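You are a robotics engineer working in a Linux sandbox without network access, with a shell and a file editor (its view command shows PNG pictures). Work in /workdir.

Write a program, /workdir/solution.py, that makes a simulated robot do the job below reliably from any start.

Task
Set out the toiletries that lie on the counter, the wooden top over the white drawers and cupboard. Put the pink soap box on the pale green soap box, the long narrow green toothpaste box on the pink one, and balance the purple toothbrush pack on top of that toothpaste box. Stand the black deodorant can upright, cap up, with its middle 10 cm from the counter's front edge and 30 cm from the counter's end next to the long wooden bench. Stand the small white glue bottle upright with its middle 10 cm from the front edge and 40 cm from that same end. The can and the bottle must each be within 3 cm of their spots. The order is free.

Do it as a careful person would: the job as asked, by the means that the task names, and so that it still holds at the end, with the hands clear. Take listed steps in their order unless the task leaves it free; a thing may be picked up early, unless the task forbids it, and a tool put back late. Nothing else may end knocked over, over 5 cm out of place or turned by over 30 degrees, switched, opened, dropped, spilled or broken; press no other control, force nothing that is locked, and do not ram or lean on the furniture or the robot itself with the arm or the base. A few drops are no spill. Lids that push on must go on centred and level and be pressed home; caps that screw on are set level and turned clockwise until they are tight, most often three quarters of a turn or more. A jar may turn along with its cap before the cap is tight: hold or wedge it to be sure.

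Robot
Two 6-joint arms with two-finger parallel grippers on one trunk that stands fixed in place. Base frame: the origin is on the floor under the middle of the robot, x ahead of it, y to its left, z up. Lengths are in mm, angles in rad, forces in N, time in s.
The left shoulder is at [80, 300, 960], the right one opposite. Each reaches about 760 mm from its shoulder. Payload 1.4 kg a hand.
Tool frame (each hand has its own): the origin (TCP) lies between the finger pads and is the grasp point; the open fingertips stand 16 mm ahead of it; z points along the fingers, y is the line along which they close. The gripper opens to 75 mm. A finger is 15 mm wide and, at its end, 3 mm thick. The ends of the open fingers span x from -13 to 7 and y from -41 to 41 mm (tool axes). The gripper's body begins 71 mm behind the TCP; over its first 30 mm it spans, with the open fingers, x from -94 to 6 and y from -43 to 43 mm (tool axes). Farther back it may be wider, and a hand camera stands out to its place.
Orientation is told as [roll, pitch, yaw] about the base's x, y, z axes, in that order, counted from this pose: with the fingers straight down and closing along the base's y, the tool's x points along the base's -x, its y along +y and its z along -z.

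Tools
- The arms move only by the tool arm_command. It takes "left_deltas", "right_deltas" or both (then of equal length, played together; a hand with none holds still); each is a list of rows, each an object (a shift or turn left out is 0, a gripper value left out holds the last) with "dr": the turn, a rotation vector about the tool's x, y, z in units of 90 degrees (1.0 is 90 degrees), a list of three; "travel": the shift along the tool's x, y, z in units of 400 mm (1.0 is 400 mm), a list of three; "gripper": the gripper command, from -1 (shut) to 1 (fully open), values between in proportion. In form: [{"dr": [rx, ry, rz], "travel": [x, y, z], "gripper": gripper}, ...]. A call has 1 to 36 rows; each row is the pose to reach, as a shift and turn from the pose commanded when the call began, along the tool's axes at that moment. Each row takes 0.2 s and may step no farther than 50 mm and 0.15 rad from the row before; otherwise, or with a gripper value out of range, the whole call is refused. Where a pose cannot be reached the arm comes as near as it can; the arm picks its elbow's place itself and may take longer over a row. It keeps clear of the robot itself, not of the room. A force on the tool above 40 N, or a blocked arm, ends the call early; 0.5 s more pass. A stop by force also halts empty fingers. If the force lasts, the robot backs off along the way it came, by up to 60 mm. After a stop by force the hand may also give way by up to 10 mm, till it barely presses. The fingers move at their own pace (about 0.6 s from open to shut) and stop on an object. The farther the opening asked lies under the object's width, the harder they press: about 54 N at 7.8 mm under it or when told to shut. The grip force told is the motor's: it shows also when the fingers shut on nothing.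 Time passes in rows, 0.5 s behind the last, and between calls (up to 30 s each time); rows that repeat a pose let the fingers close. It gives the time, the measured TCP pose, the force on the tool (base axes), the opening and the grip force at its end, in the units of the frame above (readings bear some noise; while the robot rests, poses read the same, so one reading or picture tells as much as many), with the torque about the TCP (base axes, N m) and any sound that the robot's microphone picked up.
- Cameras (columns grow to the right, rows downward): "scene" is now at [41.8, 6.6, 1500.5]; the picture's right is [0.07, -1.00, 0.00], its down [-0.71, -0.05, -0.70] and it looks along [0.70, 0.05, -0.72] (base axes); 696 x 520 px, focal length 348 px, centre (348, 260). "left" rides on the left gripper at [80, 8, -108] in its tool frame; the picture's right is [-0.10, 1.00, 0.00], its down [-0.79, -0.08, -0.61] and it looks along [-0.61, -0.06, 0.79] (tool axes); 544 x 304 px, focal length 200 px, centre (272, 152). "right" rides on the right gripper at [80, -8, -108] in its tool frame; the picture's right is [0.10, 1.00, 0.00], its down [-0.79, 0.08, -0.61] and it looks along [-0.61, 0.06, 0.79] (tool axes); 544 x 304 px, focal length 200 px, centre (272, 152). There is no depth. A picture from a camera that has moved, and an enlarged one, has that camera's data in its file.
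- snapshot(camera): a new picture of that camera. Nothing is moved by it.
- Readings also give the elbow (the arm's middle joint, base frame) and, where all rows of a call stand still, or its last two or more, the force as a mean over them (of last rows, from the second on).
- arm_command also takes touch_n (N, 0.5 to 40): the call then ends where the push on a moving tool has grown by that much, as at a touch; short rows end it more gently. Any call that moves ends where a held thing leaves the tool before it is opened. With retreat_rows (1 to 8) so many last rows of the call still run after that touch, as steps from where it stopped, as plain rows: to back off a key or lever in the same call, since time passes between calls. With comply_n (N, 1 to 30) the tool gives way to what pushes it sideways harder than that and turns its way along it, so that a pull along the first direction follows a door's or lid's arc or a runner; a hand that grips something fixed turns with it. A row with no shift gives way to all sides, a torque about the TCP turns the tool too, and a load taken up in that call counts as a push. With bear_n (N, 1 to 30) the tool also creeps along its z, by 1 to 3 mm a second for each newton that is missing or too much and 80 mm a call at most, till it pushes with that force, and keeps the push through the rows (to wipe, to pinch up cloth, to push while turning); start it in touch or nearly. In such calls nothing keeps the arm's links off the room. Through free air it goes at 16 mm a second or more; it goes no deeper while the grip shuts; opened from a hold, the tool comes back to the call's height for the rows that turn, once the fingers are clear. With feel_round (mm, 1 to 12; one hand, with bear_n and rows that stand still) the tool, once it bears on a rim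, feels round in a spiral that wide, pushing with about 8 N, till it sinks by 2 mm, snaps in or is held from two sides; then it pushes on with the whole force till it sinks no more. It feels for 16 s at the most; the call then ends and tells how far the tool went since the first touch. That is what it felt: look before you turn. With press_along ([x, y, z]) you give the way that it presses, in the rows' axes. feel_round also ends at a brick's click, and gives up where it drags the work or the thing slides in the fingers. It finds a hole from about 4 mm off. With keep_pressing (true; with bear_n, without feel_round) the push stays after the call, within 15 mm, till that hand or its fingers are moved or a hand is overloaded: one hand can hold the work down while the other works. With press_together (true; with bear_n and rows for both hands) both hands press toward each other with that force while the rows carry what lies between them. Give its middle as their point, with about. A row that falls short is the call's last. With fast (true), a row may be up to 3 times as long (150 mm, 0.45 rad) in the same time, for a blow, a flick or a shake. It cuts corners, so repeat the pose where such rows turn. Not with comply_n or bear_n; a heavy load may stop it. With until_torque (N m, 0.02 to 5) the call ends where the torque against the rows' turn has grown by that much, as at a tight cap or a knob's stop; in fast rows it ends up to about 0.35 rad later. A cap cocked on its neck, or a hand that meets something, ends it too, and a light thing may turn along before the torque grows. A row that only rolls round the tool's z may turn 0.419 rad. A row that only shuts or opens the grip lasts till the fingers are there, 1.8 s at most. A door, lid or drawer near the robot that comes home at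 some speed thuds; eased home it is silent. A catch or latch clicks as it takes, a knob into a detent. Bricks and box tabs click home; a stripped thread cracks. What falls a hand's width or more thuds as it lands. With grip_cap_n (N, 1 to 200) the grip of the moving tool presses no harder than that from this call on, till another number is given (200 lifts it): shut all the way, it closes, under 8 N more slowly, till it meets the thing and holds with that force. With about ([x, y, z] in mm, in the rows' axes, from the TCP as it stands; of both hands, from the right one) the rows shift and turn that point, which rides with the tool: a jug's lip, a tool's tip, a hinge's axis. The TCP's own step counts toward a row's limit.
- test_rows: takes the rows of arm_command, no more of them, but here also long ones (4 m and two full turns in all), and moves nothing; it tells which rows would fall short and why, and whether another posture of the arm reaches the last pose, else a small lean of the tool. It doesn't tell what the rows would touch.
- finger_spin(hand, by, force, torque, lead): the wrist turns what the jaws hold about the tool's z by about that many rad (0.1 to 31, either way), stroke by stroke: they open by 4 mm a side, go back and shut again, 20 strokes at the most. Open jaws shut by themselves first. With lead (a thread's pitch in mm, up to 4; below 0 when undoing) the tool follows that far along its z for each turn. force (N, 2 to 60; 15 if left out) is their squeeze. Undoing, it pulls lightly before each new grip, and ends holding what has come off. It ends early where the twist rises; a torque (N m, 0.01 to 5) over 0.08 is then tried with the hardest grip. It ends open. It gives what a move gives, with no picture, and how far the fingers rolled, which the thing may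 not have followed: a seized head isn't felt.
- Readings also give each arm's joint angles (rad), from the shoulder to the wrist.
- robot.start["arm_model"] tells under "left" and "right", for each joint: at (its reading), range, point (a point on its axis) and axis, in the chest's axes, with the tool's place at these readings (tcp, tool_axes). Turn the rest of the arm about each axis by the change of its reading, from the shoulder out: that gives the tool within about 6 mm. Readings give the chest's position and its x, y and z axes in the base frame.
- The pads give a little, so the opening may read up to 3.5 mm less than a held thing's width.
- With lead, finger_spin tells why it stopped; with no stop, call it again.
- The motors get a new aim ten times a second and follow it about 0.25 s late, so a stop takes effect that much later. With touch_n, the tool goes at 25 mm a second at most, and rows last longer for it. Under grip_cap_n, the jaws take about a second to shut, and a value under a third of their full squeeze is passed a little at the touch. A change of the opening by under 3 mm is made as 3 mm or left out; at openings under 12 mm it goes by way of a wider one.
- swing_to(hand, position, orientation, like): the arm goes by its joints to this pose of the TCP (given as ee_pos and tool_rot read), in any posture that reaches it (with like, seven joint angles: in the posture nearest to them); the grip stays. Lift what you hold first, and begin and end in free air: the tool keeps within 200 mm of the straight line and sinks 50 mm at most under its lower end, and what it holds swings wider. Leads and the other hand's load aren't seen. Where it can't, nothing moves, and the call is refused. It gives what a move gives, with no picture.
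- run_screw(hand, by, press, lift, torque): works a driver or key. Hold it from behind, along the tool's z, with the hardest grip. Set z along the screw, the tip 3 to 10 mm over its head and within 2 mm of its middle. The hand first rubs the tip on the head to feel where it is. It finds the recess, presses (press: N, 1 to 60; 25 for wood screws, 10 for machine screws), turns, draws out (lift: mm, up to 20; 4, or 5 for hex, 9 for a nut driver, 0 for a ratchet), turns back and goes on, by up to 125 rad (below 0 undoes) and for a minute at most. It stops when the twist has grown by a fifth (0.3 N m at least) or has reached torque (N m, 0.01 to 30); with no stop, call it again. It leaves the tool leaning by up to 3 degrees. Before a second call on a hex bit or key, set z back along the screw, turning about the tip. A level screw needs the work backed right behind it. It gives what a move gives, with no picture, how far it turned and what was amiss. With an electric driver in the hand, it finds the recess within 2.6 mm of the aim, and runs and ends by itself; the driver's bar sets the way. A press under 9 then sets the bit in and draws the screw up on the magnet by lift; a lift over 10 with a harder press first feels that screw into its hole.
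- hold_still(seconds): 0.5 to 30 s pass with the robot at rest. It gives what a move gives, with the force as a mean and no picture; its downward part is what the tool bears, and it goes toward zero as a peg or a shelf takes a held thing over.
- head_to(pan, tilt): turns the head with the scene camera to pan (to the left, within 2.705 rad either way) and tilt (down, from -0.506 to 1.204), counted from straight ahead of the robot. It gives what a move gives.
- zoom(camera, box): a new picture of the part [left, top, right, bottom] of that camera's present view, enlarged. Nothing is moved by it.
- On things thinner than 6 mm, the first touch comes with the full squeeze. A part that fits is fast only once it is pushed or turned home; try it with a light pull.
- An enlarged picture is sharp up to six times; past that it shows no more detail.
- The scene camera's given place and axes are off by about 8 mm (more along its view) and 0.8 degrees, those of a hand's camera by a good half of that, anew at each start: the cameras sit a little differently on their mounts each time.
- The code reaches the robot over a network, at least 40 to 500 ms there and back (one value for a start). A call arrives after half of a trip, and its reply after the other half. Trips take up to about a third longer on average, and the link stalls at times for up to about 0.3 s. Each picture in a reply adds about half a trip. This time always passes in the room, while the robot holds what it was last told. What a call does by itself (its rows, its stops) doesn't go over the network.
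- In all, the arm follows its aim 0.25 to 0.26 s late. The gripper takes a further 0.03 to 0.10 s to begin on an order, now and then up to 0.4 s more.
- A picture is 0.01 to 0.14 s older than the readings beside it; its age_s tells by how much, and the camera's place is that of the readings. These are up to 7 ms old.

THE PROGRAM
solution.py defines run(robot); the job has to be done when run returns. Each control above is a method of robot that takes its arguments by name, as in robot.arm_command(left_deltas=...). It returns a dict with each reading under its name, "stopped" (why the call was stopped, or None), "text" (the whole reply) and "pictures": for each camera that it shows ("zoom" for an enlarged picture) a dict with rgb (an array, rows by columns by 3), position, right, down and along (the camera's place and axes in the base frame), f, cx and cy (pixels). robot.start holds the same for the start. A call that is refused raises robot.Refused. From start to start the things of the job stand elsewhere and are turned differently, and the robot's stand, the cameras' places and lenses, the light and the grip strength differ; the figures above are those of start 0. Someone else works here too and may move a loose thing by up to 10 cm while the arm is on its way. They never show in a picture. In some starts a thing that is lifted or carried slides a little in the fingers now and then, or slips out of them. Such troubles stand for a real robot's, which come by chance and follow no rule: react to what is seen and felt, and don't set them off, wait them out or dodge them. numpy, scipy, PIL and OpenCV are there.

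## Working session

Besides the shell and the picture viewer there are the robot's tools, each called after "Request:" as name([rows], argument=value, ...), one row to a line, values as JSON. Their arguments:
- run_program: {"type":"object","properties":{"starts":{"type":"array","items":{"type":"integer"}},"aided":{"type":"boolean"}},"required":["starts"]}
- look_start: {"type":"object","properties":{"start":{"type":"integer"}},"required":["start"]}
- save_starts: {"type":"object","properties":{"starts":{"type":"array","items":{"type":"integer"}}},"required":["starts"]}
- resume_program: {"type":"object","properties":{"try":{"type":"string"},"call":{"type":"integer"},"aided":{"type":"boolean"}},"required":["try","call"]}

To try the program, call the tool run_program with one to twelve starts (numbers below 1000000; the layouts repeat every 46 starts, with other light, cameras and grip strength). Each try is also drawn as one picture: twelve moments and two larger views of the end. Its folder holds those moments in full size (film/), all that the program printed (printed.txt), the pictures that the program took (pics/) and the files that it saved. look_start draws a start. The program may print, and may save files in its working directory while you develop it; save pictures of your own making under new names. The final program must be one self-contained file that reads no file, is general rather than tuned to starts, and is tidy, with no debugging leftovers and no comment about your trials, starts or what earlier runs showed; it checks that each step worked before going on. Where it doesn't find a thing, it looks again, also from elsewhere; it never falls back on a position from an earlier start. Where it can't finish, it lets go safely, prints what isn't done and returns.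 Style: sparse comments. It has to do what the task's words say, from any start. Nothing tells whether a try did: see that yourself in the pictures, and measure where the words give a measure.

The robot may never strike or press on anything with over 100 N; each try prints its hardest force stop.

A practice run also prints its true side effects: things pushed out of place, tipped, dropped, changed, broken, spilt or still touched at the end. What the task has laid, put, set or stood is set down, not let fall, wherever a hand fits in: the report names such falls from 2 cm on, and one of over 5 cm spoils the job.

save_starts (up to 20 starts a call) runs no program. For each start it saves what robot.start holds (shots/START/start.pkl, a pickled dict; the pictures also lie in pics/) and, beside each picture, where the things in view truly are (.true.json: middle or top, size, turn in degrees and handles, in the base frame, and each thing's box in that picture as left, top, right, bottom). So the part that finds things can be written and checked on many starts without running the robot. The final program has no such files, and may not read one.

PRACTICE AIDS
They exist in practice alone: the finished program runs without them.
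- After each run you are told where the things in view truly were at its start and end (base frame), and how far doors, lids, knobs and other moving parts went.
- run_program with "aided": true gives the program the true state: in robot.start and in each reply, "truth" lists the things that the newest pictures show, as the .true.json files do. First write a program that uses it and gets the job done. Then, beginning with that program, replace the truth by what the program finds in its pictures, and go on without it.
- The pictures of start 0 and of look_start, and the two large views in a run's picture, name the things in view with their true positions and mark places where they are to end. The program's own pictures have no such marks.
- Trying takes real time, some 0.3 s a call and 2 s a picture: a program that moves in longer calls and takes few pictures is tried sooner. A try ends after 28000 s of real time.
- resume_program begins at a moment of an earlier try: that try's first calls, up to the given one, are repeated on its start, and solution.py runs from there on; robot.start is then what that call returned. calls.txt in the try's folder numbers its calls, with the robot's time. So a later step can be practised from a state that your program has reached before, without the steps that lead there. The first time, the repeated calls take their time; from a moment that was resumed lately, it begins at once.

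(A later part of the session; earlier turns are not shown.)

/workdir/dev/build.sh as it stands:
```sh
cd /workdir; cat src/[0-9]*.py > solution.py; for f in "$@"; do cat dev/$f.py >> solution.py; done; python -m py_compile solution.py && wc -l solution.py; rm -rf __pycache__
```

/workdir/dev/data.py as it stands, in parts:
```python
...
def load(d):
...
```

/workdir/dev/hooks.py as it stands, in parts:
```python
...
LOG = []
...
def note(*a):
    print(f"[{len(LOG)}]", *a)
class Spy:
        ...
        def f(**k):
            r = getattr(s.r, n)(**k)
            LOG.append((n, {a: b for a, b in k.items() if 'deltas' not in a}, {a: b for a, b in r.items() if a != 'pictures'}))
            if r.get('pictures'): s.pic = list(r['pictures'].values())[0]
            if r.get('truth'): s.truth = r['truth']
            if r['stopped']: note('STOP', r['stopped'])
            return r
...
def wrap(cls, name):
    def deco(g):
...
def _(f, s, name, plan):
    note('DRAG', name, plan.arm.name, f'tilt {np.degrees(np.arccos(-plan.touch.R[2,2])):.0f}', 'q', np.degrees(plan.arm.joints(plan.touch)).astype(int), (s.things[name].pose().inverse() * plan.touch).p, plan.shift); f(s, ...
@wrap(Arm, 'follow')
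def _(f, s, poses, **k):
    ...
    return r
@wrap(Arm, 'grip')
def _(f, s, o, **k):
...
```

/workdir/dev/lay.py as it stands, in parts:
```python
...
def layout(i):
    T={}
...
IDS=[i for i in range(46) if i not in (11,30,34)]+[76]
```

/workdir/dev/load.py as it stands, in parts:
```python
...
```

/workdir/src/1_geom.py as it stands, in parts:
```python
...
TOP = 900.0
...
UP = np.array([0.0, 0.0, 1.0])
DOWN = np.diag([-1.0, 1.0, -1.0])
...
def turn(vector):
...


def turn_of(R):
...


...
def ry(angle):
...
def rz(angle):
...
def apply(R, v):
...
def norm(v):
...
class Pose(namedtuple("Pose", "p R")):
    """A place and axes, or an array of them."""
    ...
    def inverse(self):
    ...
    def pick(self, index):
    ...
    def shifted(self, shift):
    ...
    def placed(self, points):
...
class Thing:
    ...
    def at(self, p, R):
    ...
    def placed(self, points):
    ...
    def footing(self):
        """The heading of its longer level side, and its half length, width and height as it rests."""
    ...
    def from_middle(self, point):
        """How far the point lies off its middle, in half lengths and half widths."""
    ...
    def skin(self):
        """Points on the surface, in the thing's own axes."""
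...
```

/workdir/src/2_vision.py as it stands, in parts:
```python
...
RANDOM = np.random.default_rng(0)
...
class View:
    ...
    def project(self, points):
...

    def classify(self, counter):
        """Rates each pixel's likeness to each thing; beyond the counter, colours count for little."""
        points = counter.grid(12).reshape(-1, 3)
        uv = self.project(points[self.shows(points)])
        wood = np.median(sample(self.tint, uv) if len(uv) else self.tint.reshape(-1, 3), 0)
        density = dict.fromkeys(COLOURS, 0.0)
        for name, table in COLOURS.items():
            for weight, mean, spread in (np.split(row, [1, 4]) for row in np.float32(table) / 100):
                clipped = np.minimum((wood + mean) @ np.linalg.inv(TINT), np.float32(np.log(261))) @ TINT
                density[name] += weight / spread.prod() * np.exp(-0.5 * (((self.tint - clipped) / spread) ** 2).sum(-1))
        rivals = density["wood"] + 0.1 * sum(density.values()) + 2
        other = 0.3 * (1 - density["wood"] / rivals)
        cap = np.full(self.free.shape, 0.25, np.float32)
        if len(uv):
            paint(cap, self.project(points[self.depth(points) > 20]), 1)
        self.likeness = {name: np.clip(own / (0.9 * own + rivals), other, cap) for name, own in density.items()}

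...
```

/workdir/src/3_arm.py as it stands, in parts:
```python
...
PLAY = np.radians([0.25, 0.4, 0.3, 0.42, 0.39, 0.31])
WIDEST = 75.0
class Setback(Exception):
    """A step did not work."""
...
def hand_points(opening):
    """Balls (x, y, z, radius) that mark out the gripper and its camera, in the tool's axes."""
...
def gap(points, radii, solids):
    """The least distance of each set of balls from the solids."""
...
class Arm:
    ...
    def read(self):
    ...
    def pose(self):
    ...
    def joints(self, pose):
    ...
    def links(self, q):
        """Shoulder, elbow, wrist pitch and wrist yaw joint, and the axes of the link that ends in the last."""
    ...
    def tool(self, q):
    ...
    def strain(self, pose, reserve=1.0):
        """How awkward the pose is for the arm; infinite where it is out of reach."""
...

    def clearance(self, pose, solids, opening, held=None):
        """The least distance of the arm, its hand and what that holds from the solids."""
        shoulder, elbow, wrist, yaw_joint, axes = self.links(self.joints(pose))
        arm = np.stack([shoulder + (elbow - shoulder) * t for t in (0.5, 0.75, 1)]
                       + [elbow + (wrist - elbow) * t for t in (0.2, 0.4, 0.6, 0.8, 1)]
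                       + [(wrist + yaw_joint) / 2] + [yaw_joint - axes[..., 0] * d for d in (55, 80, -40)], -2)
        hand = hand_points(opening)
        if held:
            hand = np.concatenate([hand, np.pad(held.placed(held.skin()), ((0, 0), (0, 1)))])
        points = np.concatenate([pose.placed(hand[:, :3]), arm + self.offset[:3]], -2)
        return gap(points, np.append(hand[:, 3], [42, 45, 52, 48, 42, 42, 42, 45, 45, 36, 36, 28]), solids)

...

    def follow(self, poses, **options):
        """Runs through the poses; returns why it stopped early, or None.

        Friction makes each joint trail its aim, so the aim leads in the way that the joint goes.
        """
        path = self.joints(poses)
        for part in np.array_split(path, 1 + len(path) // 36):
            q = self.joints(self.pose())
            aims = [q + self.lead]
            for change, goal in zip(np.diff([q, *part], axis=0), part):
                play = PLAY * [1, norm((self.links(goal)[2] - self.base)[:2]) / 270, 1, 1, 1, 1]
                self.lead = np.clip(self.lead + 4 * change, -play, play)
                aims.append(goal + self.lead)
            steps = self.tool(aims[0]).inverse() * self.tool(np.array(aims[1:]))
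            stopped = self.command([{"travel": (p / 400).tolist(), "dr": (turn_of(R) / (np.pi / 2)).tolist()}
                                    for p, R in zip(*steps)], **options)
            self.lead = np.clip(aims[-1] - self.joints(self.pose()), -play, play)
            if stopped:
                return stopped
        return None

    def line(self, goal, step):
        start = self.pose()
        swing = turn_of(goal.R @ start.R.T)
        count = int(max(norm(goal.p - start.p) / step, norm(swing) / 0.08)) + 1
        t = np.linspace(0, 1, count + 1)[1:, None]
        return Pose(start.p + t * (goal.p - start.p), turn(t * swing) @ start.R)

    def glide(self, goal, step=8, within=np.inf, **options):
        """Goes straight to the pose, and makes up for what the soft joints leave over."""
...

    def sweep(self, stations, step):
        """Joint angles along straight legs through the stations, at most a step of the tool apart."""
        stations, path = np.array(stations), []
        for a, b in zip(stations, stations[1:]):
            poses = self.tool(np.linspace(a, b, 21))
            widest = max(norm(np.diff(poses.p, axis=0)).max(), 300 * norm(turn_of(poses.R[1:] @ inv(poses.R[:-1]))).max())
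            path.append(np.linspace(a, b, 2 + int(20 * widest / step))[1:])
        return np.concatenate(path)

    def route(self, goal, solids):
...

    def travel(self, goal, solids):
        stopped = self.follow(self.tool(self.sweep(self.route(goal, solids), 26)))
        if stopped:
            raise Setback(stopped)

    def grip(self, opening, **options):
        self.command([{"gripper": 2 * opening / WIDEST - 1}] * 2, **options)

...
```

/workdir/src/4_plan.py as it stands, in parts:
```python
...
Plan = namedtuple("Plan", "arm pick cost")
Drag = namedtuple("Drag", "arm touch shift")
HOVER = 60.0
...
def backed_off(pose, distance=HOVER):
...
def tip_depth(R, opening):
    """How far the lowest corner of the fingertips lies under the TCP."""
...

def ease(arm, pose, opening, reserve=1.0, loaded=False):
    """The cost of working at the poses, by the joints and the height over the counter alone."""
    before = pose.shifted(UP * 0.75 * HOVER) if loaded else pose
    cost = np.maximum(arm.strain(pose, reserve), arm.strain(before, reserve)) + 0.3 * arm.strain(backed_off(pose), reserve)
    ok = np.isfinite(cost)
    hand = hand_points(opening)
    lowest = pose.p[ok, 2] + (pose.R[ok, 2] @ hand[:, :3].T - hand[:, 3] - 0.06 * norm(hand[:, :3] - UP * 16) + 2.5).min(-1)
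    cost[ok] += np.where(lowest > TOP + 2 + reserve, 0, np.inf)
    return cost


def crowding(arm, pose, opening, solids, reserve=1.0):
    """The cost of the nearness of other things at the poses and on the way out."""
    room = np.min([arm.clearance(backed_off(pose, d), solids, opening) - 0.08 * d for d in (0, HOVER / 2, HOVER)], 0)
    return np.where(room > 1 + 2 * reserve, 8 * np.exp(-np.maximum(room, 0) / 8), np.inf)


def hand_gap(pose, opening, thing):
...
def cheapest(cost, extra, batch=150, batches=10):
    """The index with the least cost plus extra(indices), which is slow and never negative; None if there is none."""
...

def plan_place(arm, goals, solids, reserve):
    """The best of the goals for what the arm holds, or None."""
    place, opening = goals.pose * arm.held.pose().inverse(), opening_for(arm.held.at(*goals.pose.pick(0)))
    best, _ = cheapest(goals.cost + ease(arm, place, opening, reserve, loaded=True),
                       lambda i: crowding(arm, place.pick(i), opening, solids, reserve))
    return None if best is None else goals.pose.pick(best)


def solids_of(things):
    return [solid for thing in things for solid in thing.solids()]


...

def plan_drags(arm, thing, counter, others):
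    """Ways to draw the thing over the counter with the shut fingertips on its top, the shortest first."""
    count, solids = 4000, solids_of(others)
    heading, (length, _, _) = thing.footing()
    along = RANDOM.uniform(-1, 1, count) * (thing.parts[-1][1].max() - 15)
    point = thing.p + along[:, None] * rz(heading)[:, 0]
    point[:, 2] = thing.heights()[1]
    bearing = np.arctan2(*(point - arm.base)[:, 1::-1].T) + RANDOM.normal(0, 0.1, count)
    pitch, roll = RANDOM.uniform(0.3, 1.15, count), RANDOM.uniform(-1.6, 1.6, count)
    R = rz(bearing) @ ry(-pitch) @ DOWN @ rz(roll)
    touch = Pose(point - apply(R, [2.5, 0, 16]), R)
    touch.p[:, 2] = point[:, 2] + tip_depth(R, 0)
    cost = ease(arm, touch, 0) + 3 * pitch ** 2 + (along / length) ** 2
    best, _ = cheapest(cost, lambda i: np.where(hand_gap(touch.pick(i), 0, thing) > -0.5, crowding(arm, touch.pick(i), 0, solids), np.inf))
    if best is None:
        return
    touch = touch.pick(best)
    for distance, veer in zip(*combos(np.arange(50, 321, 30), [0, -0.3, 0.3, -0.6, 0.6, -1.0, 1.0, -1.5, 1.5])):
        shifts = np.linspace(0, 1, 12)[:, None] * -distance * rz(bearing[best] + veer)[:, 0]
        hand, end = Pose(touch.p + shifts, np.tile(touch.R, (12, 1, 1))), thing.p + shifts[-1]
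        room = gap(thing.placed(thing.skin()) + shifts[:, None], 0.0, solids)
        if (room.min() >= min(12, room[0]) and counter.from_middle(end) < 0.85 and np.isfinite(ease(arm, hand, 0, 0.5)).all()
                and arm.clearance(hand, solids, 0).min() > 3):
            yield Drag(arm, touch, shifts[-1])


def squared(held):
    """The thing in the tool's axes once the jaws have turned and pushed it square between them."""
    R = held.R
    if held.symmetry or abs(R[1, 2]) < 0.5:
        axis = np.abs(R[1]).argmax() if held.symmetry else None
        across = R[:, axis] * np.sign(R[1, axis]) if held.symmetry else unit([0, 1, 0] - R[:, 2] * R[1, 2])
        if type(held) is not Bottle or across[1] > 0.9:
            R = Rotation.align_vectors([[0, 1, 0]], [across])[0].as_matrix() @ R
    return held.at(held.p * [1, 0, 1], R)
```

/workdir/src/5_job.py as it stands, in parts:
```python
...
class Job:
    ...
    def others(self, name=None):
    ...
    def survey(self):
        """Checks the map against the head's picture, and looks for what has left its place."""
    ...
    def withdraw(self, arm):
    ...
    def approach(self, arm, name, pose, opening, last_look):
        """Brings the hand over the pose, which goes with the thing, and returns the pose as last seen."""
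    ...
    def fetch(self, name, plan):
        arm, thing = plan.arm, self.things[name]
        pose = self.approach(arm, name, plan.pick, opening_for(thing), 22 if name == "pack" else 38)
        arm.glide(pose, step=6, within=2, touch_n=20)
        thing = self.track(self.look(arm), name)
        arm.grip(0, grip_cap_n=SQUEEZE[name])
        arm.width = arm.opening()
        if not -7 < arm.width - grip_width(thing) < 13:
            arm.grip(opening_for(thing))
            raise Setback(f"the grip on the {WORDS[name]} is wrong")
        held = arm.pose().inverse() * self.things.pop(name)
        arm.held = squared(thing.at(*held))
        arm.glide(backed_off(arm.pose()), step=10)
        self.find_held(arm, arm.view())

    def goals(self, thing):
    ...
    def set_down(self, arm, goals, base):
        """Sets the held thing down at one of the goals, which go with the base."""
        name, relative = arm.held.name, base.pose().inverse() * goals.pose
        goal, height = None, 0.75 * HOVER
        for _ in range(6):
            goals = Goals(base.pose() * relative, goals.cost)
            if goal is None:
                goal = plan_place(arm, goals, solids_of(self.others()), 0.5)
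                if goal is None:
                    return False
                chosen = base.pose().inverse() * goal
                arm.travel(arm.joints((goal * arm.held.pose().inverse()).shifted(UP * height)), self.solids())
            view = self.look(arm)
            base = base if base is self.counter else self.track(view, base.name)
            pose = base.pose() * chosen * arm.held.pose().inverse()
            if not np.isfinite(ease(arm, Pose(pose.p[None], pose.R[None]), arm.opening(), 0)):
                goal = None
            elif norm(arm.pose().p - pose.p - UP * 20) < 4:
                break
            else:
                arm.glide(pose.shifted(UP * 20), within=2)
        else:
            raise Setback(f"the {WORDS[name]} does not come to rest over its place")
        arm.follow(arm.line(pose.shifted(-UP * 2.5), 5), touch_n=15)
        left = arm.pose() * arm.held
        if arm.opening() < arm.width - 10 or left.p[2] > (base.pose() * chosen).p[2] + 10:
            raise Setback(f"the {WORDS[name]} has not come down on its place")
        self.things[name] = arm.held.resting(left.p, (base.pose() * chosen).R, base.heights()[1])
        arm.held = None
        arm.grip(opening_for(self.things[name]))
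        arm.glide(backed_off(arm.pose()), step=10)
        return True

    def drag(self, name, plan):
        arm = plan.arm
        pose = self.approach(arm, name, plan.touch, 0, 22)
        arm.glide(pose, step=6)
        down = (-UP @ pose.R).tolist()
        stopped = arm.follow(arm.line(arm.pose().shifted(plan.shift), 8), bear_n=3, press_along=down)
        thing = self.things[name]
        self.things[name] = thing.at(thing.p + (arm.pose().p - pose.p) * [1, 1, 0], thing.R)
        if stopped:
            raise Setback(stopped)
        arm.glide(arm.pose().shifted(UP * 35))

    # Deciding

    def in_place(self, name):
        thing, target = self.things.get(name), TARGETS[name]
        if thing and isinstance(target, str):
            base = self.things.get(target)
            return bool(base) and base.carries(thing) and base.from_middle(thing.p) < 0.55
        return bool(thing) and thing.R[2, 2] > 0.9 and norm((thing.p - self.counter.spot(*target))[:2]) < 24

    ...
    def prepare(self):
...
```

```bash
cd /workdir && sed -n 2,25p runs/015_start22/printed.txt | cut -c1-190; python - <<'E'
import pickle
L=pickle.load(open('runs/015_start22/log.pkl','rb'))
for i,l in enumerate(L):
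    if 'out of reach' in l[2]['text']: print(i+1,l[0],l[1],[x for x in l[2]['text'].split('\n') if 'reach' in x or 'left_joint' in x or 'left_ee' in x])
E
python - <<'E'
exec(open('/workdir/dev/load.py').read())
o=[]
for i in IDS:
    T=layout(i); s=f'{i}:'
    for k in('pack','paste'):
        c=np.array(T[k]['centre'][:2])-[60,-300]; a=(T[k]['yaw']-np.degrees(np.arctan2(c[1],c[0]))+90)%180-90
        s+=f' {norm(c):.0f}/{a:.0f}'
    o.append(s)
print(' | '.join(o))
E
```

```text
[18] FETCH pink left cost 6.8 tilt 50 lean 0 q [-27  23  99  11  26  24] [10.   0.   6.1]
[21] look l d [  2.1 -11.    6.    0.   -2.    0.6] counter:0.98/61 green:0.96/40 paste:1.00/31 pink:0.98/75 pack:1.00/15
[25] look l d [ 0.2  0.3 -0.3 -0.  -0.1 -0.1] counter:1.00/57 green:0.99/31 paste:0.96/29 pink:1.00/70 pack:0.98/11
[26]   follow 7 {'touch_n': 20} left [ 1.2  0.1 -0.1] F [-5.7  1.6 -1.3] [-0.9  0.5  2.5]
[27] look l d [-0.4  1.  -0.2 -0.1  0.   0.2] counter:0.94/59 green:0.90/12 pink:0.93/44 pack:1.00/6
[28]   grip 63.2 16.5
[30] held pink moved [-0.2  0.2  0. ] [-0.  -0.2  0.1] [ 1. 43.] w 63.2
[32] held pink moved [ 0.  -0.  -0.2] [ 0.   0.2 -0. ] [ 1. 42.] w 63.2
[32] look l d [-1.6 -6.4 -3.1 -0.5  0.5 -0.4] counter:0.99/86 green:1.00/72 paste:1.00/17 pack:0.94/17
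[35] held pink moved [ 0.2 -0.  -0.2] [-0.   0.1  0. ] [ 1. 42.] w 63.2
[35] look l d [-1.6  0.  -1.8 -0.2 -0.2 -0.1] counter:0.90/103 green:0.99/82 pack:1.00/15
[39] held pink moved [0. 0. 0.] [0. 0. 0.] [ 1. 42.] w 63.2
[39] look l d [ 0.5 -0.2  0.5  0.1 -0.1 -0.1] counter:0.95/100 green:0.98/81 pack:1.00/15
[40] STOP stopped in row 3 (left hand): the force on the tool changed by as much as was asked; the commanded pose now lies on the row's line, as far along as the tool got
[40]   follow 5 {'touch_n': 15} left [  2.2  -1.3 -14.7] F [ 2.3 -5.4 -0.8] [ 1.8 -3.5 -0.7]
Trying again: the pink soap box has not come down on its place
[44] survey green:0.98 paste:0.88 pack:0.91 can:0.77 glue:0.68 juice:0.57 drink:0.55  
[47] held pink moved [0. 0. 0.] [ 0.1  0.  -0.1] [ 1. 43.] w 63.2
[47] look l d [ 1.1  0.1  0.6  0.1  0.3 -0.1] counter:1.00/89 green:1.00/79 paste:1.00/15 pack:1.00/15
[51] held pink moved [-0.1 -0.   0.1] [-0.   0.   0.1] [ 1. 43.] w 63.2
[51] look l d [-0.5  0.2 -0.8 -0.2 -0.3  0.2] counter:0.91/103 green:0.99/83 pack:1.00/14
[52]   follow 4 {'touch_n': 15} left [ 0.6  2.8 -4.9] F [ 0.7  0.5 -2.1] [ 5.  -5.2  0.7]
Trying again: the left arm fell short
[57] survey green:0.89 paste:0.86 pack:0.92 can:0.77 glue:0.70 juice:0.52 drink:0.57 pink:0.96[-1.6  4.1  0. ]  
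53 arm_command {} ['left_ee_pos: [446.6, -173.6, 949.6]', 'left_joint angles: [0.951, 0.862, 0.0, 0.894, 0.597, 1.892, 0.309]', "left hand out of reach, approached as far as the arm can: row 1 (row 1: the arm can't take that pose from this posture; short by 0.0 mm and 0.052 rad)"]
0: 580/60 354/9 | 1: 658/-55 447/-67 | 2: 674/-65 498/20 | 3: 667/-60 448/15 | 4: 777/52 555/-73 | 5: 647/64 509/77 | 6: 576/-66 353/69 | 7: 652/-34 513/49 | 8: 589/60 455/68 | 9: 661/-50 469/25 | 10: 723/17 558/-6 | 12: 585/-86 452/13 | 13: 571/45 438/-87 | 14: 614/-70 496/-71 | 15: 649/-44 424/-44 | 16: 552/0 383/87 | 17: 658/-38 424/-58 | 18: 709/42 549/70 | 19: 577/80 407/28 | 20: 592/79 426/-47 | 21: 659/12 471/80 | 22: 664/82 572/79 | 23: 673/-21 408/-15 | 24: 663/58 559/-3 | 25: 639/32 420/50 | 26: 664/44 470/-1 | 27: 611/32 411/16 | 28: 632/-42 425/-2 | 29: 652/-30 572/13 | 31: 613/43 457/32 | 32: 648/-87 470/55 | 33: 604/80 382/88 | 35: 641/65 520/25 | 36: 648/-65 439/85 | 37: 656/-39 470/59 | 38: 646/38 464/-14 | 39: 711/-88 443/-10 | 40: 644/34 428/54 | 41: 659/-4 415/32 | 42: 539/79 594/86 | 43: 706/29 579/-36 | 44: 583/53 428/61 | 45: 540/-89 460/-88 | 76: 614/50 467/-15
```

```bash
cd /workdir/runs/015_start22 && python - <<'E'
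import cv2,glob,numpy as np
a=cv2.imread(glob.glob('v130_survey*')[0]);b=cv2.imread(glob.glob('v133_look*')[0])
h=max(a.shape[0],b.shape[0]);f=lambda x:np.pad(x,((0,h-x.shape[0]),(0,0),(0,0)))
cv2.imwrite('/workdir/pics/t.png',np.hstack([f(a),f(b)]))
E
```

```text
(no output)
```

View /workdir/pics/t.png

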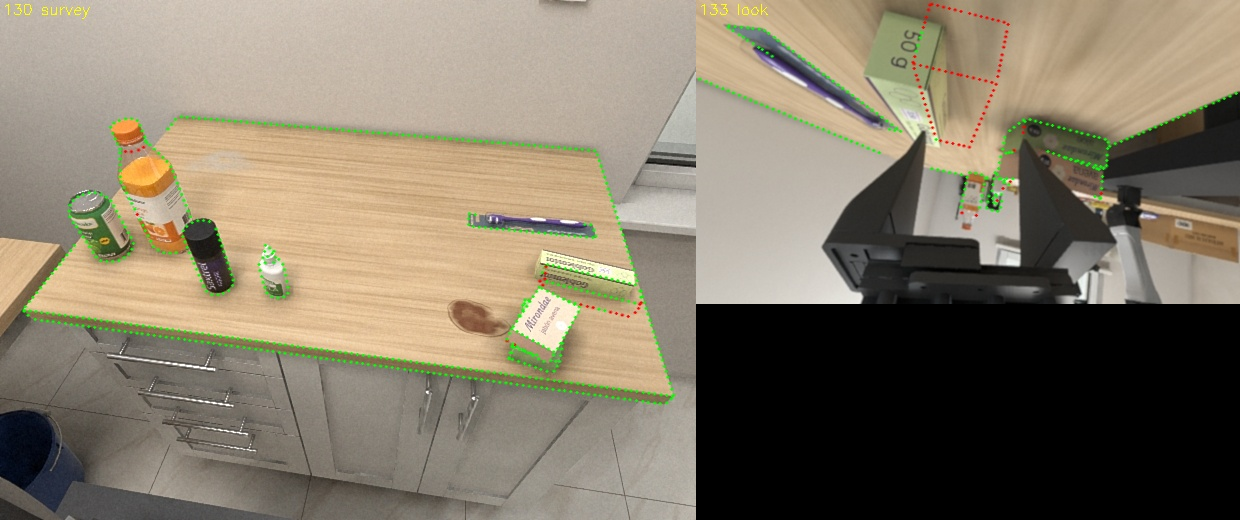

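```bash
cd /workdir && python - <<'E'
def sub(f,a,b):
    s=open(f).read(); assert a in s,(f,a); open(f,'w').write(s.replace(a,b))
def between(f,a,b,new):
    s=open(f).read(); i=s.index(a); j=s.index(b,i) if b else len(s); open(f,'w').write(s[:i]+new+s[j:])
A='src/3_arm.py'
between(A,'    def clearance(','    def follow(','''    def balls(self, pose, opening, held=None):
        """Middles and radii of balls that mark out the arm, its hand and what that holds."""
        shoulder, elbow, wrist, yaw_joint, axes = self.links(self.joints(pose))
        arm = np.stack([shoulder + (elbow - shoulder) * t for t in (0.5, 0.75, 1)]
                       + [elbow + (wrist - elbow) * t for t in (0.2, 0.4, 0.6, 0.8, 1)]
                       + [(wrist + yaw_joint) / 2] + [yaw_joint - axes[..., 0] * d for d in (55, 80, -40)], -2)
        hand = hand_points(opening)
        if held:
            hand = np.concatenate([hand, np.pad(held.placed(held.skin()), ((0, 0), (0, 1)))])
        points = np.concatenate([pose.placed(hand[:, :3]), arm + self.offset[:3]], -2)
        return points, np.append(hand[:, 3], [42, 45, 52, 48, 42, 42, 42, 45, 45, 36, 36, 28])

    def clearance(self, pose, solids, opening, held=None):
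        return gap(*self.balls(pose, opening, held), solids)

    def command(self, rows, **options):
        self.reading = self.robot.arm_command(**{self.name + "_deltas": rows}, **options)
        return self.reading["stopped"]

''')
between(A,'    def follow(','    def line(','''    def follow(self, path):
        """Runs through these joint angles. Friction makes a joint trail its aim, so the aim leads it."""
        for part in np.array_split(path, 1 + len(path) // 36):
            q = self.joints(self.pose())
            aims = [q + self.lead]
            for change, goal in zip(np.diff([q, *part], axis=0), part):
                play = PLAY * [1, norm((self.links(goal)[2] - self.base)[:2]) / 270, 1, 1, 1, 1]
                self.lead = np.clip(self.lead + 4 * change, -play, play)
                aims.append(goal + self.lead)
            steps = self.tool(aims[0]).inverse() * self.tool(np.array(aims[1:]))
            stopped = self.command([{"travel": (p / 400).tolist(), "dr": (turn_of(R) / (np.pi / 2)).tolist()}
                                    for p, R in zip(*steps)])
            self.lead = np.clip(aims[-1] - self.joints(self.pose()), -play, play)
            if stopped:
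                raise Setback(stopped)
            if self.miss(self.tool(part[-1])) > 30:
                raise Setback(f"the {self.name} arm fell short")

    def miss(self, goal):
        return norm(self.pose().p - goal.p) + 40 * norm(turn_of(self.pose().R.T @ goal.R))

''')
between(A,'    def line(','    def sweep(','''    def glide(self, goal, step=7, within=np.inf):
        """Goes straight to the pose, and makes up for what the soft joints leave over."""
        for _ in range(3):
            start = self.pose()
            swing = turn_of(goal.R @ start.R.T)
            t = np.linspace(0, 1, 2 + int(max(norm(goal.p - start.p) / step, norm(swing) / 0.08)))[1:, None]
            self.follow(self.joints(Pose(start.p + t * (goal.p - start.p), turn(t * swing) @ start.R)))
            if self.miss(goal) < within:
                break

''')
between(A,'    def travel(','    def grip(','''    def travel(self, goal, solids):
        self.follow(self.sweep(self.route(goal, solids), 26))

''')
V='src/2_vision.py'
sub(V,'''    def classify(self''','''    def cover_balls(self, points, radii):
        for uv, depth, radius in zip(self.project(points), self.depth(points), radii):
            if depth > 100:
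                cv2.circle(self.free, tuple(uv.round().astype(int).tolist()), int(self.f * (radius + 18) / depth), 0, -1)

    def classify(self''')
P='src/4_plan.py'
between(P,'def ease(','def crowding(','''def ease(arm, pose, opening, reserve=1.0, loaded=False):
    """The cost of working at the poses, by the joints and the height over the counter alone."""
    before = pose.shifted(UP * 0.75 * HOVER) if loaded else pose
    cost = np.maximum(arm.strain(pose, reserve), arm.strain(before, reserve)) + 0.3 * arm.strain(backed_off(pose), reserve)
    ok = np.isfinite(cost)
    hand = hand_points(opening)
    heights = pose.p[ok, 2:] + pose.R[ok, 2] @ hand[:, :3].T - hand[:, 3] - TOP
    spare = ((heights + 2) / (4 + 0.05 * norm(hand[:, :3] - UP * 16))).min(-1)
    cost[ok] += np.where(spare > reserve, 2 * np.exp(2 - 2 * np.maximum(spare, 1)), np.inf)
    return cost


''')
between(P,'def plan_place(','def solids_of(','''def plan_place(arm, goals, solids):
    """The best of the goals for what the arm holds, or None."""
    place, opening = goals.pose * arm.held.pose().inverse(), min(WIDEST, arm.width + 30)
    for reserve in (0.7, 0.3, 0.1):
        best, _ = cheapest(goals.cost + ease(arm, place, opening, reserve, loaded=True),
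                           lambda i: crowding(arm, place.pick(i), opening, solids, reserve))
        if best is not None:
            return goals.pose.pick(best)
    return None


''')
between(P,'def plan_drags(','def squared(','''def plan_drag(arm, thing, counter, others, count=4000):
    """The best way to hook the shut fingertips behind the thing and draw it nearer, or None."""
    solids, (heading, (length, width, _)) = solids_of(others), thing.footing()
    axis, across = rz(heading).T[:2]
    across = across * np.sign(across @ (thing.p - arm.base))
    along = RANDOM.uniform(-0.6, 0.6, count) * length
    edge = thing.p + along[:, None] * axis + across * (14 if isinstance(thing, Pack) else width)
    bearing = np.arctan2(*(edge - arm.base)[:, 1::-1].T)
    pitch, roll = RANDOM.uniform(0.1, 1.1, count), RANDOM.uniform(-1.9, 1.9, count)
    R = rz(bearing + RANDOM.normal(0, 0.15, count)) @ ry(-pitch) @ DOWN @ rz(roll)
    tip = edge + across * (5 + 9 * np.tan(pitch) * (rz(bearing)[..., 0] @ across))[:, None]
    touch = Pose(tip - apply(R, [2.5, 0, 16]), R)
    touch.p[:, 2] = thing.heights()[1] - 10 + tip_depth(R, 0)
    pull = -rz(bearing + RANDOM.normal(0, 0.4, count))[..., 0]
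    shift = pull * RANDOM.uniform(45, 130, count)[:, None]
    gain = (shift * -rz(bearing)[..., 0]).sum(1)
    cost = ease(arm, touch, 0) + ease(arm, touch.shifted(shift), 0) / 2 + 3 * pitch ** 2 + (130 - gain) / 12
    cost[(pull @ across > -0.55) | (gain < 35) | (counter.from_middle(thing.p + shift) > 0.8)] = np.inf

    def extra(i):
        steps = np.linspace(0, 1, 6)[:, None, None] * shift[i]
        hand = Pose(touch.p[i] + steps, touch.R[i] + np.zeros((6, 1, 1, 1)))
        room = arm.clearance(hand, solids, 0).min(0)
        way = gap(thing.placed(thing.skin()) + steps[..., None, :], 0.0, solids)
        free = (room > 10) & (way.min(0) >= np.minimum(12, way[0] - 1)) & (hand_gap(touch.pick(i), 0, thing) > -2)
        return np.where(free, crowding(arm, touch.pick(i), 0, solids) + 8 * np.exp(-np.abs(room) / 12), np.inf)

    best, least = cheapest(cost, extra)
    return None if best is None else Drag(arm, touch.pick(best), shift[best], least)


''')
sub(P,'"arm touch shift"','"arm touch shift cost"')
J='src/5_job.py'
between(J,'    def drag(','    # Deciding','''    def drag(self, name, plan):
        arm = plan.arm
        arm.glide(self.approach(arm, name, plan.touch, 0, 28), within=3)
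        start, thing = arm.pose(), self.things[name]
        self.things[name] = thing.at(thing.p + 0.8 * plan.shift, thing.R)
        arm.glide(start.shifted(plan.shift))
        arm.glide(arm.pose().shifted(UP * 40))

''')
sub(J,'arm.glide(pose, step=6, within=2, touch_n=20)','arm.glide(pose, within=2.2)')
sub(J,'''        arm.follow(arm.line(pose.shifted(-UP * 2.5), 5), touch_n=15)
''','''        arm.glide(pose.shifted(-UP * 2.5), step=5)
''')
sub(J,'plan_place(arm, goals, solids_of(self.others()), 0.5)','plan_place(arm, goals, solids_of(self.others()))')
sub(J,'step=35','step=25')
H='dev/hooks.py'
between(H,"@wrap(Arm, 'follow')","@wrap(Arm, 'grip')",'''@wrap(Arm, 'glide')
def _(f, s, goal, *a, **k):
    n = len(LOG); D = norm(goal.p - s.pose().p); f(s, goal, *a, **k)
    if s.miss(goal) > 3.5 or len(LOG) > n + 2: note('  glide', round(D), 'x', len(LOG) - n, 'left', goal.p - s.pose().p, 'F', np.array(s.reading[s.name + '_wrist_force']))
''')
sub(H,"note('DRAG', name, plan.arm.name, f'tilt","note('DRAG', name, plan.arm.name, f'cost {plan.cost:.1f} tilt")
E
cat > dev/x4.py <<'E'
def run(robot):
    robot = Spy(robot); job = Job(robot); job.prepare(); arm = job.arms[1]; out = []
    def state(n): t = job.things.get(n); return f'{t.p} {np.degrees(t.footing()[0]):.0f}' if t else 'missing'
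    job.survey()
    for name in ('paste', 'pack'):
        try:
            t = job.things[name]; plan = plan_drag(arm, t, job.counter, job.others(name))
            if not plan or norm((t.p - arm.base)[:2]) < 450: out.append(f'{name} no drag'); continue
            a = state(name); job.drag(name, plan); robot.snapshot(camera='right'); job.withdraw(arm); del job.things[name]; job.survey(); out.append(f'{name} {a} by {plan.shift} -> {state(name)}')
        except Setback as e: out.append(str(e)); job.withdraw(arm); job.survey()
    pickle.dump(LOG, open('log.pkl', 'wb')); print('\n' * 40); print(*out, sep='\n')
E
sh dev/build.sh hooks x4
```

```text
1384 solution.py
```

Request:
run_program(starts=[22,4,8,39])

```text
start 22: the program ran to its end; ended at 40 s after 28 calls; force stops 0; side effects: none; picture: runs/016_start22/film.png
truly, at the start (base frame, mm): soap box middle [477.0, 21.0, 915.0], turned -62.0 degrees; soap box middle [453.0, -186.0, 915.0], turned -13.0 degrees; toothpaste box middle [631.0, -274.0, 917.0], turned 82.0 degrees; toothbrush pack middle [717.0, -201.0, 907.0], turned -89.0 degrees; deodorant can middle [470.0, 278.0, 924.0], turned 180.0 degrees; counter top [668.0, 130.0, 900.0], turned 90.0 degrees; glue bottle middle [582.0, 183.0, 944.0], turned -105.0 degrees; deodorant cap middle [470.0, 328.0, 924.0], turned 180.0 degrees; glue cap middle [582.0, 183.0, 993.0], turned -105.0 degrees; orange juice bottle middle [580.0, 460.0, 1016.0], turned -100.0 degrees; drink can middle [540.0, 560.0, 957.0], turned -100.0 degrees; top drawer unit drawer middle [627.0, 430.0, 781.0], slid to 0.0 (shut 0.0, open 475.0); right stock cupboard door middle [427.0, -219.0, 511.0], turned to 0.0 degrees (shut 0.0, open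 108.0); lid middle [580.0, 460.0, 1129.0], turned -100.0 degrees; second drawer unit drawer middle [627.0, 430.0, 637.0], slid to 0.0 (shut 0.0, open 475.0)
truly, at the end (base frame, mm): soap box middle [477.0, 21.0, 915.0], turned -62.0 degrees; soap box middle [453.0, -186.0, 915.0], turned -13.0 degrees; toothpaste box middle [640.0, -178.0, 917.0], turned 82.0 degrees; toothbrush pack middle [717.0, -201.0, 907.0], turned -89.0 degrees; deodorant can middle [470.0, 278.0, 924.0], turned 180.0 degrees; counter top [668.0, 130.0, 900.0], turned 90.0 degrees; glue bottle middle [582.0, 183.0, 944.0], turned -105.0 degrees; deodorant cap middle [470.0, 328.0, 924.0], turned 180.0 degrees; drink can middle [540.0, 560.0, 957.0], turned -100.0 degrees; lid middle [580.0, 460.0, 1129.0], turned -100.0 degrees; orange juice bottle middle [580.0, 460.0, 1016.0], turned -100.0 degrees
truly, parts that move: top drawer unit drawer slides from 0 (shut) to 475 (open) mm: 0 at the start, 0 to 0 on the way, 0 at the end; right stock cupboard door turns from 0 (shut) to 108 (open) degrees: 0 at the start, 0 to 0 on the way, 0 at the end; second drawer unit drawer slides from 0 (shut) to 475 (open) mm: 0 at the start, 0 to 0 on the way, 0 at the end; light switch rocker turns from -7 (shut) to 7 (open) degrees: 7 at the start, 7 to 7 on the way, 7 at the end
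[18] survey green:0.92[ 456.6 -193.7  915.5] pink:0.89[481.3  13.5 915.5] paste:0.90[ 633.5 -282.2  917. ] can:0.74[475.1 277.1 924.5] pack:0.90[ 719.9 -209.6  907.5] glue:0.62[587.6 175.4 954. ] juice:0.57[ 585.8  452.2 1018.5] drink:0.58[541.  547.1 957.5]  
[18] DRAG paste right cost 4.1 tilt 38 q [-1 49 50 41  1 45] [  1.1 -23.7  24.2] [-105.1   12.7   -0. ]
[19]   grip 0.0 0.0
[21] look r d [  1.6 -11.1   8.7  -0.5  -2.5  -0.1] counter:1.00/86 paste:0.75/88 pack:1.00/14
[24]   glide 45 x 3 left [ 1.4 -0.3  1.2] F [ 5.5 -0.1  1.8]
[25] look r d [ 1.8  1.   0.2  0.2  0.3 -0.4] counter:1.00/74 paste:0.44/126 pack:0.58/16
[28] survey green:0.98 pink:0.86 can:0.77 pack:0.89 glue:0.64 juice:0.54 drink:0.57 paste:0.92[ 9.6 93.6  0. ]  









































the toothpaste box is no longer where it was
pack no drag

start 4: the program ran to its end; ended at 59 s after 41 calls; force stops 0; side effects: none; picture: runs/016_start4/film.png
truly, at the start (base frame, mm): soap box middle [530.0, -7.0, 915.0], turned 84.0 degrees; soap box middle [574.0, -119.0, 915.0], turned 10.0 degrees; toothpaste box middle [615.0, -285.0, 917.0], turned 109.0 degrees; toothbrush pack middle [832.0, -212.0, 907.0], turned 59.0 degrees; deodorant can middle [570.0, 278.0, 924.0], turned 180.0 degrees; counter top [768.0, 130.0, 900.0], turned 90.0 degrees; glue bottle middle [694.0, 297.0, 944.0], turned 61.0 degrees; deodorant cap middle [570.0, 328.0, 924.0], turned 180.0 degrees; glue cap middle [694.0, 297.0, 993.0], turned 61.0 degrees; orange juice bottle middle [680.0, 460.0, 1016.0], turned -100.0 degrees; drink can middle [640.0, 560.0, 957.0], turned -100.0 degrees; top drawer unit drawer middle [727.0, 430.0, 781.0], slid to 0.0 (shut 0.0, open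 475.0); right stock cupboard door middle [527.0, -219.0, 511.0], turned to 0.0 degrees (shut 0.0, open 108.0); lid middle [680.0, 460.0, 1129.0], turned -100.0 degrees; second drawer unit drawer middle [727.0, 430.0, 637.0], slid to 0.0 (shut 0.0, open 475.0)
truly, at the end (base frame, mm): soap box middle [530.0, -7.0, 915.0], turned 84.0 degrees; soap box middle [574.0, -119.0, 915.0], turned 10.0 degrees; toothpaste box middle [552.0, -256.0, 917.0], turned 111.0 degrees; toothbrush pack middle [832.0, -212.0, 907.0], turned 59.0 degrees; deodorant can middle [570.0, 278.0, 924.0], turned 180.0 degrees; counter top [768.0, 130.0, 900.0], turned 90.0 degrees; glue bottle middle [694.0, 297.0, 944.0], turned 61.0 degrees
truly, parts that move: top drawer unit drawer slides from 0 (shut) to 475 (open) mm: 0 at the start, 0 to 0 on the way, 0 at the end; right stock cupboard door turns from 0 (shut) to 108 (open) degrees: 0 at the start, 0 to 0 on the way, 0 at the end; second drawer unit drawer slides from 0 (shut) to 475 (open) mm: 0 at the start, 0 to 0 on the way, 0 at the end
[1]   glide 129 x 1 left [1.7 1.1 6. ] F [-8.   1.3 -4.6]
[18] survey green:0.97[ 580.9 -137.9  915.5] glue:0.87[709.4 276.6 954. ] paste:0.92[ 618.2 -304.6  917. ] pink:0.89[538.7 -24.8 915.5] can:0.93[584.1 266.  924.5] pack:0.86[ 836.4 -235.6  907.5] juice:0.53[ 697.1  439.3 1018.5] drink:0.58[654.4 535.6 957.5]  
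[18] DRAG paste right cost 7.1 tilt 35 q [-4 47 52 44 -4 45] [ -2.6 -22.9  24.2] [-62.7  34.7  -0. ]
[19]   grip 0.0 10.7
[21] look r d [  2.9 -20.4  -4.3  -0.4   2.4  -0.9] counter:1.00/81 paste:1.00/84 pack:1.00/32
[24]   glide 33 x 3 left [ 1.  -2.   3.9] F [ 1.5 -0.2 -1. ]
[25] look r d [ 1.5 -1.8 -2.3  0.2 -0.   0.2] counter:1.00/72 paste:0.98/102 pack:0.99/31
[28]   glide 6 x 3 left [ 0.6 -0.6  1.8] F [ 9.  -0.2  1.7]
[29] look r d [-0.1  2.4 -0.  -0.1  0.1  0.1] counter:1.00/72 paste:0.99/108 pack:1.00/31
[32] look r d [-0.1  0.6  0.5 -0.  -0.1 -0. ] counter:1.00/74 paste:0.99/105 pack:1.00/33
[35]   glide 29 x 3 left [-2.6  1.5  0.8] F [ 9.8 -0.4  4. ]
[37]   glide 40 x 1 left [5.2 0.1 7.1] F [-1.4  0.4 -3.5]
[41] survey green:0.97 glue:0.87 pink:0.91 can:0.88 pack:0.86 juice:0.54 drink:0.55 paste:0.88[ 556.2 -274.8  917. ]  









































paste [ 618.2 -304.6  917. ] 108 by [-62.7  34.7  -0. ] -> [ 556.2 -274.8  917. ] 110
pack no drag

start 8: the program ran to its end; ended at 57 s after 33 calls; force stops 0; side effects: none; picture: runs/016_start8/film.png
truly, at the start (base frame, mm): soap box middle [488.0, -42.0, 915.0], turned -95.0 degrees; soap box middle [422.0, -209.0, 915.0], turned 84.0 degrees; toothpaste box middle [501.0, -186.0, 917.0], turned 82.0 degrees; toothbrush pack middle [632.0, -158.0, 907.0], turned -106.0 degrees; deodorant can middle [470.0, 278.0, 924.0], turned 180.0 degrees; counter top [668.0, 130.0, 900.0], turned 90.0 degrees; glue bottle middle [600.0, 310.0, 944.0], turned -10.0 degrees; deodorant cap middle [470.0, 328.0, 924.0], turned 180.0 degrees; glue cap middle [600.0, 310.0, 993.0], turned -10.0 degrees; orange juice bottle middle [580.0, 460.0, 1016.0], turned -100.0 degrees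; drink can middle [540.0, 560.0, 957.0], turned -100.0 degrees; top drawer unit drawer middle [627.0, 430.0, 781.0], slid to 0.0 (shut 0.0, open 475.0); right stock cupboard door middle [427.0, -219.0, 511.0], turned to 0.0 degrees (shut 0.0, open 108.0); lid middle [580.0, 460.0, 1129.0], turned -100.0 degrees; second drawer unit drawer middle [627.0, 430.0, 637.0], slid to 0.0 (shut 0.0, open 475.0)
truly, at the end (base frame, mm): soap box middle [488.0, -42.0, 915.0], turned -95.0 degrees; soap box middle [422.0, -209.0, 915.0], turned 84.0 degrees; toothpaste box middle [501.0, -186.0, 917.0], turned 82.0 degrees; toothbrush pack middle [591.0, -162.0, 907.0], turned -117.0 degrees; deodorant can middle [470.0, 278.0, 924.0], turned 180.0 degrees; counter top [668.0, 130.0, 900.0], turned 90.0 degrees; glue bottle middle [600.0, 310.0, 944.0], turned -10.0 degrees; deodorant cap middle [470.0, 328.0, 924.0], turned 180.0 degrees; drink can middle [540.0, 560.0, 957.0], turned -100.0 degrees; lid middle [580.0, 460.0, 1129.0], turned -100.0 degrees; orange juice bottle middle [580.0, 460.0, 1016.0], turned -100.0 degrees
truly, parts that move: top drawer unit drawer slides from 0 (shut) to 475 (open) mm: 0 at the start, 0 to 0 on the way, 0 at the end; right stock cupboard door turns from 0 (shut) to 108 (open) degrees: 0 at the start, 0 to 0 on the way, 0 at the end; second drawer unit drawer slides from 0 (shut) to 475 (open) mm: 0 at the start, 0 to 0 on the way, 0 at the end
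[18] survey pink:0.95[495.2 -37.  915.5] green:0.96[ 429.2 -204.   915.5] pack:0.91[ 638.8 -153.1  907.5] can:0.81[477.9 289.7 924.5] glue:0.79[609.  315.6 954. ] paste:0.86[ 507.7 -180.8  917. ] juice:0.51[ 587.8  465.1 1018.5] drink:0.55[542.4 559.  957.5]  
[18] DRAG pack right cost 8.9 tilt 33 q [ 4 57 38 52 -8 56] [-34.  -19.3  14. ] [-61.6 -48.1  -0. ]
[19]   grip 0.0 41.7
[21] look r d [ 7.7  1.1 -6.9 -0.7  2.2  1.1] counter:1.00/76 pack:1.00/44 paste:1.00/11
[24] look r d [ 0.6 -0.6 -1.2  0.1  0.2 -0.2] counter:1.00/70 pack:1.00/51 paste:1.00/5
[27]   glide 28 x 3 left [-2.3 -0.5 -3. ] F [ 3.3 -0.5  0.4]
[28]   glide 78 x 1 left [-0.8 -0.9  6.9] F [6.1 0.4 1. ]
[29]   glide 40 x 1 left [5.4 1.7 8.7] F [-1.4  0.4 -2.5]
[33] survey pink:0.95 green:0.97 can:0.81 glue:0.76 paste:0.86 juice:0.52 drink:0.54 pack:0.92[ 597.7 -157.1  907.5]  









































paste no drag
pack [ 638.8 -153.1  907.5] 74 by [-61.6 -48.1  -0. ] -> [ 597.7 -157.1  907.5] 63

start 39: the program ran to its end; ended at 17 s after 18 calls; force stops 0; side effects: none; picture: runs/016_start39/film.png
truly, at the start (base frame, mm): soap box middle [518.0, 77.0, 915.0], turned 117.0 degrees; soap box middle [494.0, -65.0, 915.0], turned -128.0 degrees; toothpaste box middle [500.0, -247.0, 917.0], turned 177.0 degrees; toothbrush pack middle [748.0, -121.0, 907.0], turned 107.0 degrees; deodorant can middle [520.0, 328.0, 924.0], turned 180.0 degrees; counter top [718.0, 180.0, 900.0], turned 90.0 degrees; glue bottle middle [658.0, 299.0, 944.0], turned 72.0 degrees; deodorant cap middle [520.0, 378.0, 924.0], turned 180.0 degrees; glue cap middle [658.0, 299.0, 993.0], turned 72.0 degrees; orange juice bottle middle [630.0, 510.0, 1016.0], turned -100.0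 degrees; top drawer unit drawer middle [677.0, 480.0, 781.0], slid to 0.0 (shut 0.0, open 475.0); drink can middle [590.0, 610.0, 957.0], turned -100.0 degrees; lid middle [630.0, 510.0, 1129.0], turned -100.0 degrees; second drawer unit drawer middle [677.0, 480.0, 637.0], slid to 0.0 (shut 0.0, open 475.0); left stock cupboard door middle [477.0, 129.0, 511.0], turned to 0.0 degrees (shut 0.0, open 108.0); right stock cupboard door middle [477.0, -169.0, 511.0], turned to 0.0 degrees (shut 0.0, open 108.0)
truly, at the end (base frame, mm): soap box middle [518.0, 77.0, 915.0], turned 117.0 degrees; soap box middle [494.0, -65.0, 915.0], turned -128.0 degrees; toothpaste box middle [500.0, -247.0, 917.0], turned 177.0 degrees; toothbrush pack middle [748.0, -121.0, 907.0], turned 107.0 degrees; deodorant can middle [520.0, 328.0, 924.0], turned 180.0 degrees; counter top [718.0, 180.0, 900.0], turned 90.0 degrees; glue bottle middle [658.0, 299.0, 944.0], turned 72.0 degrees; deodorant cap middle [520.0, 378.0, 924.0], turned 180.0 degrees; drink can middle [590.0, 610.0, 957.0], turned -100.0 degrees
truly, parts that move: top drawer unit drawer slides from 0 (shut) to 475 (open) mm: 0 at the start, 0 to 0 on the way, 0 at the end; second drawer unit drawer slides from 0 (shut) to 475 (open) mm: 0 at the start, 0 to 0 on the way, 0 at the end; left stock cupboard door turns from 0 (shut) to 108 (open) degrees: 0 at the start, 0 to 0 on the way, 0 at the end; right stock cupboard door turns from 0 (shut) to 108 (open) degrees: 0 at the start, 0 to 0 on the way, 0 at the end
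[1]   glide 130 x 1 left [1.9 0.2 3.5] F [-5.1 -0.3 -3.9]
[18] survey green:0.98[478.9 -66.9 915.5] glue:0.83[647.2 296.1 954. ] pink:0.82[504.2  75.  915.5] can:0.74[508.5 332.5 924.5] paste:0.86[ 482.7 -249.   917. ] pack:0.81[ 731.7 -125.5  907.5] juice:0.54[ 619.1  506.2 1018.5] drink:0.56[575.6 601.6 957.5]  









































paste no drag
pack no drag
```

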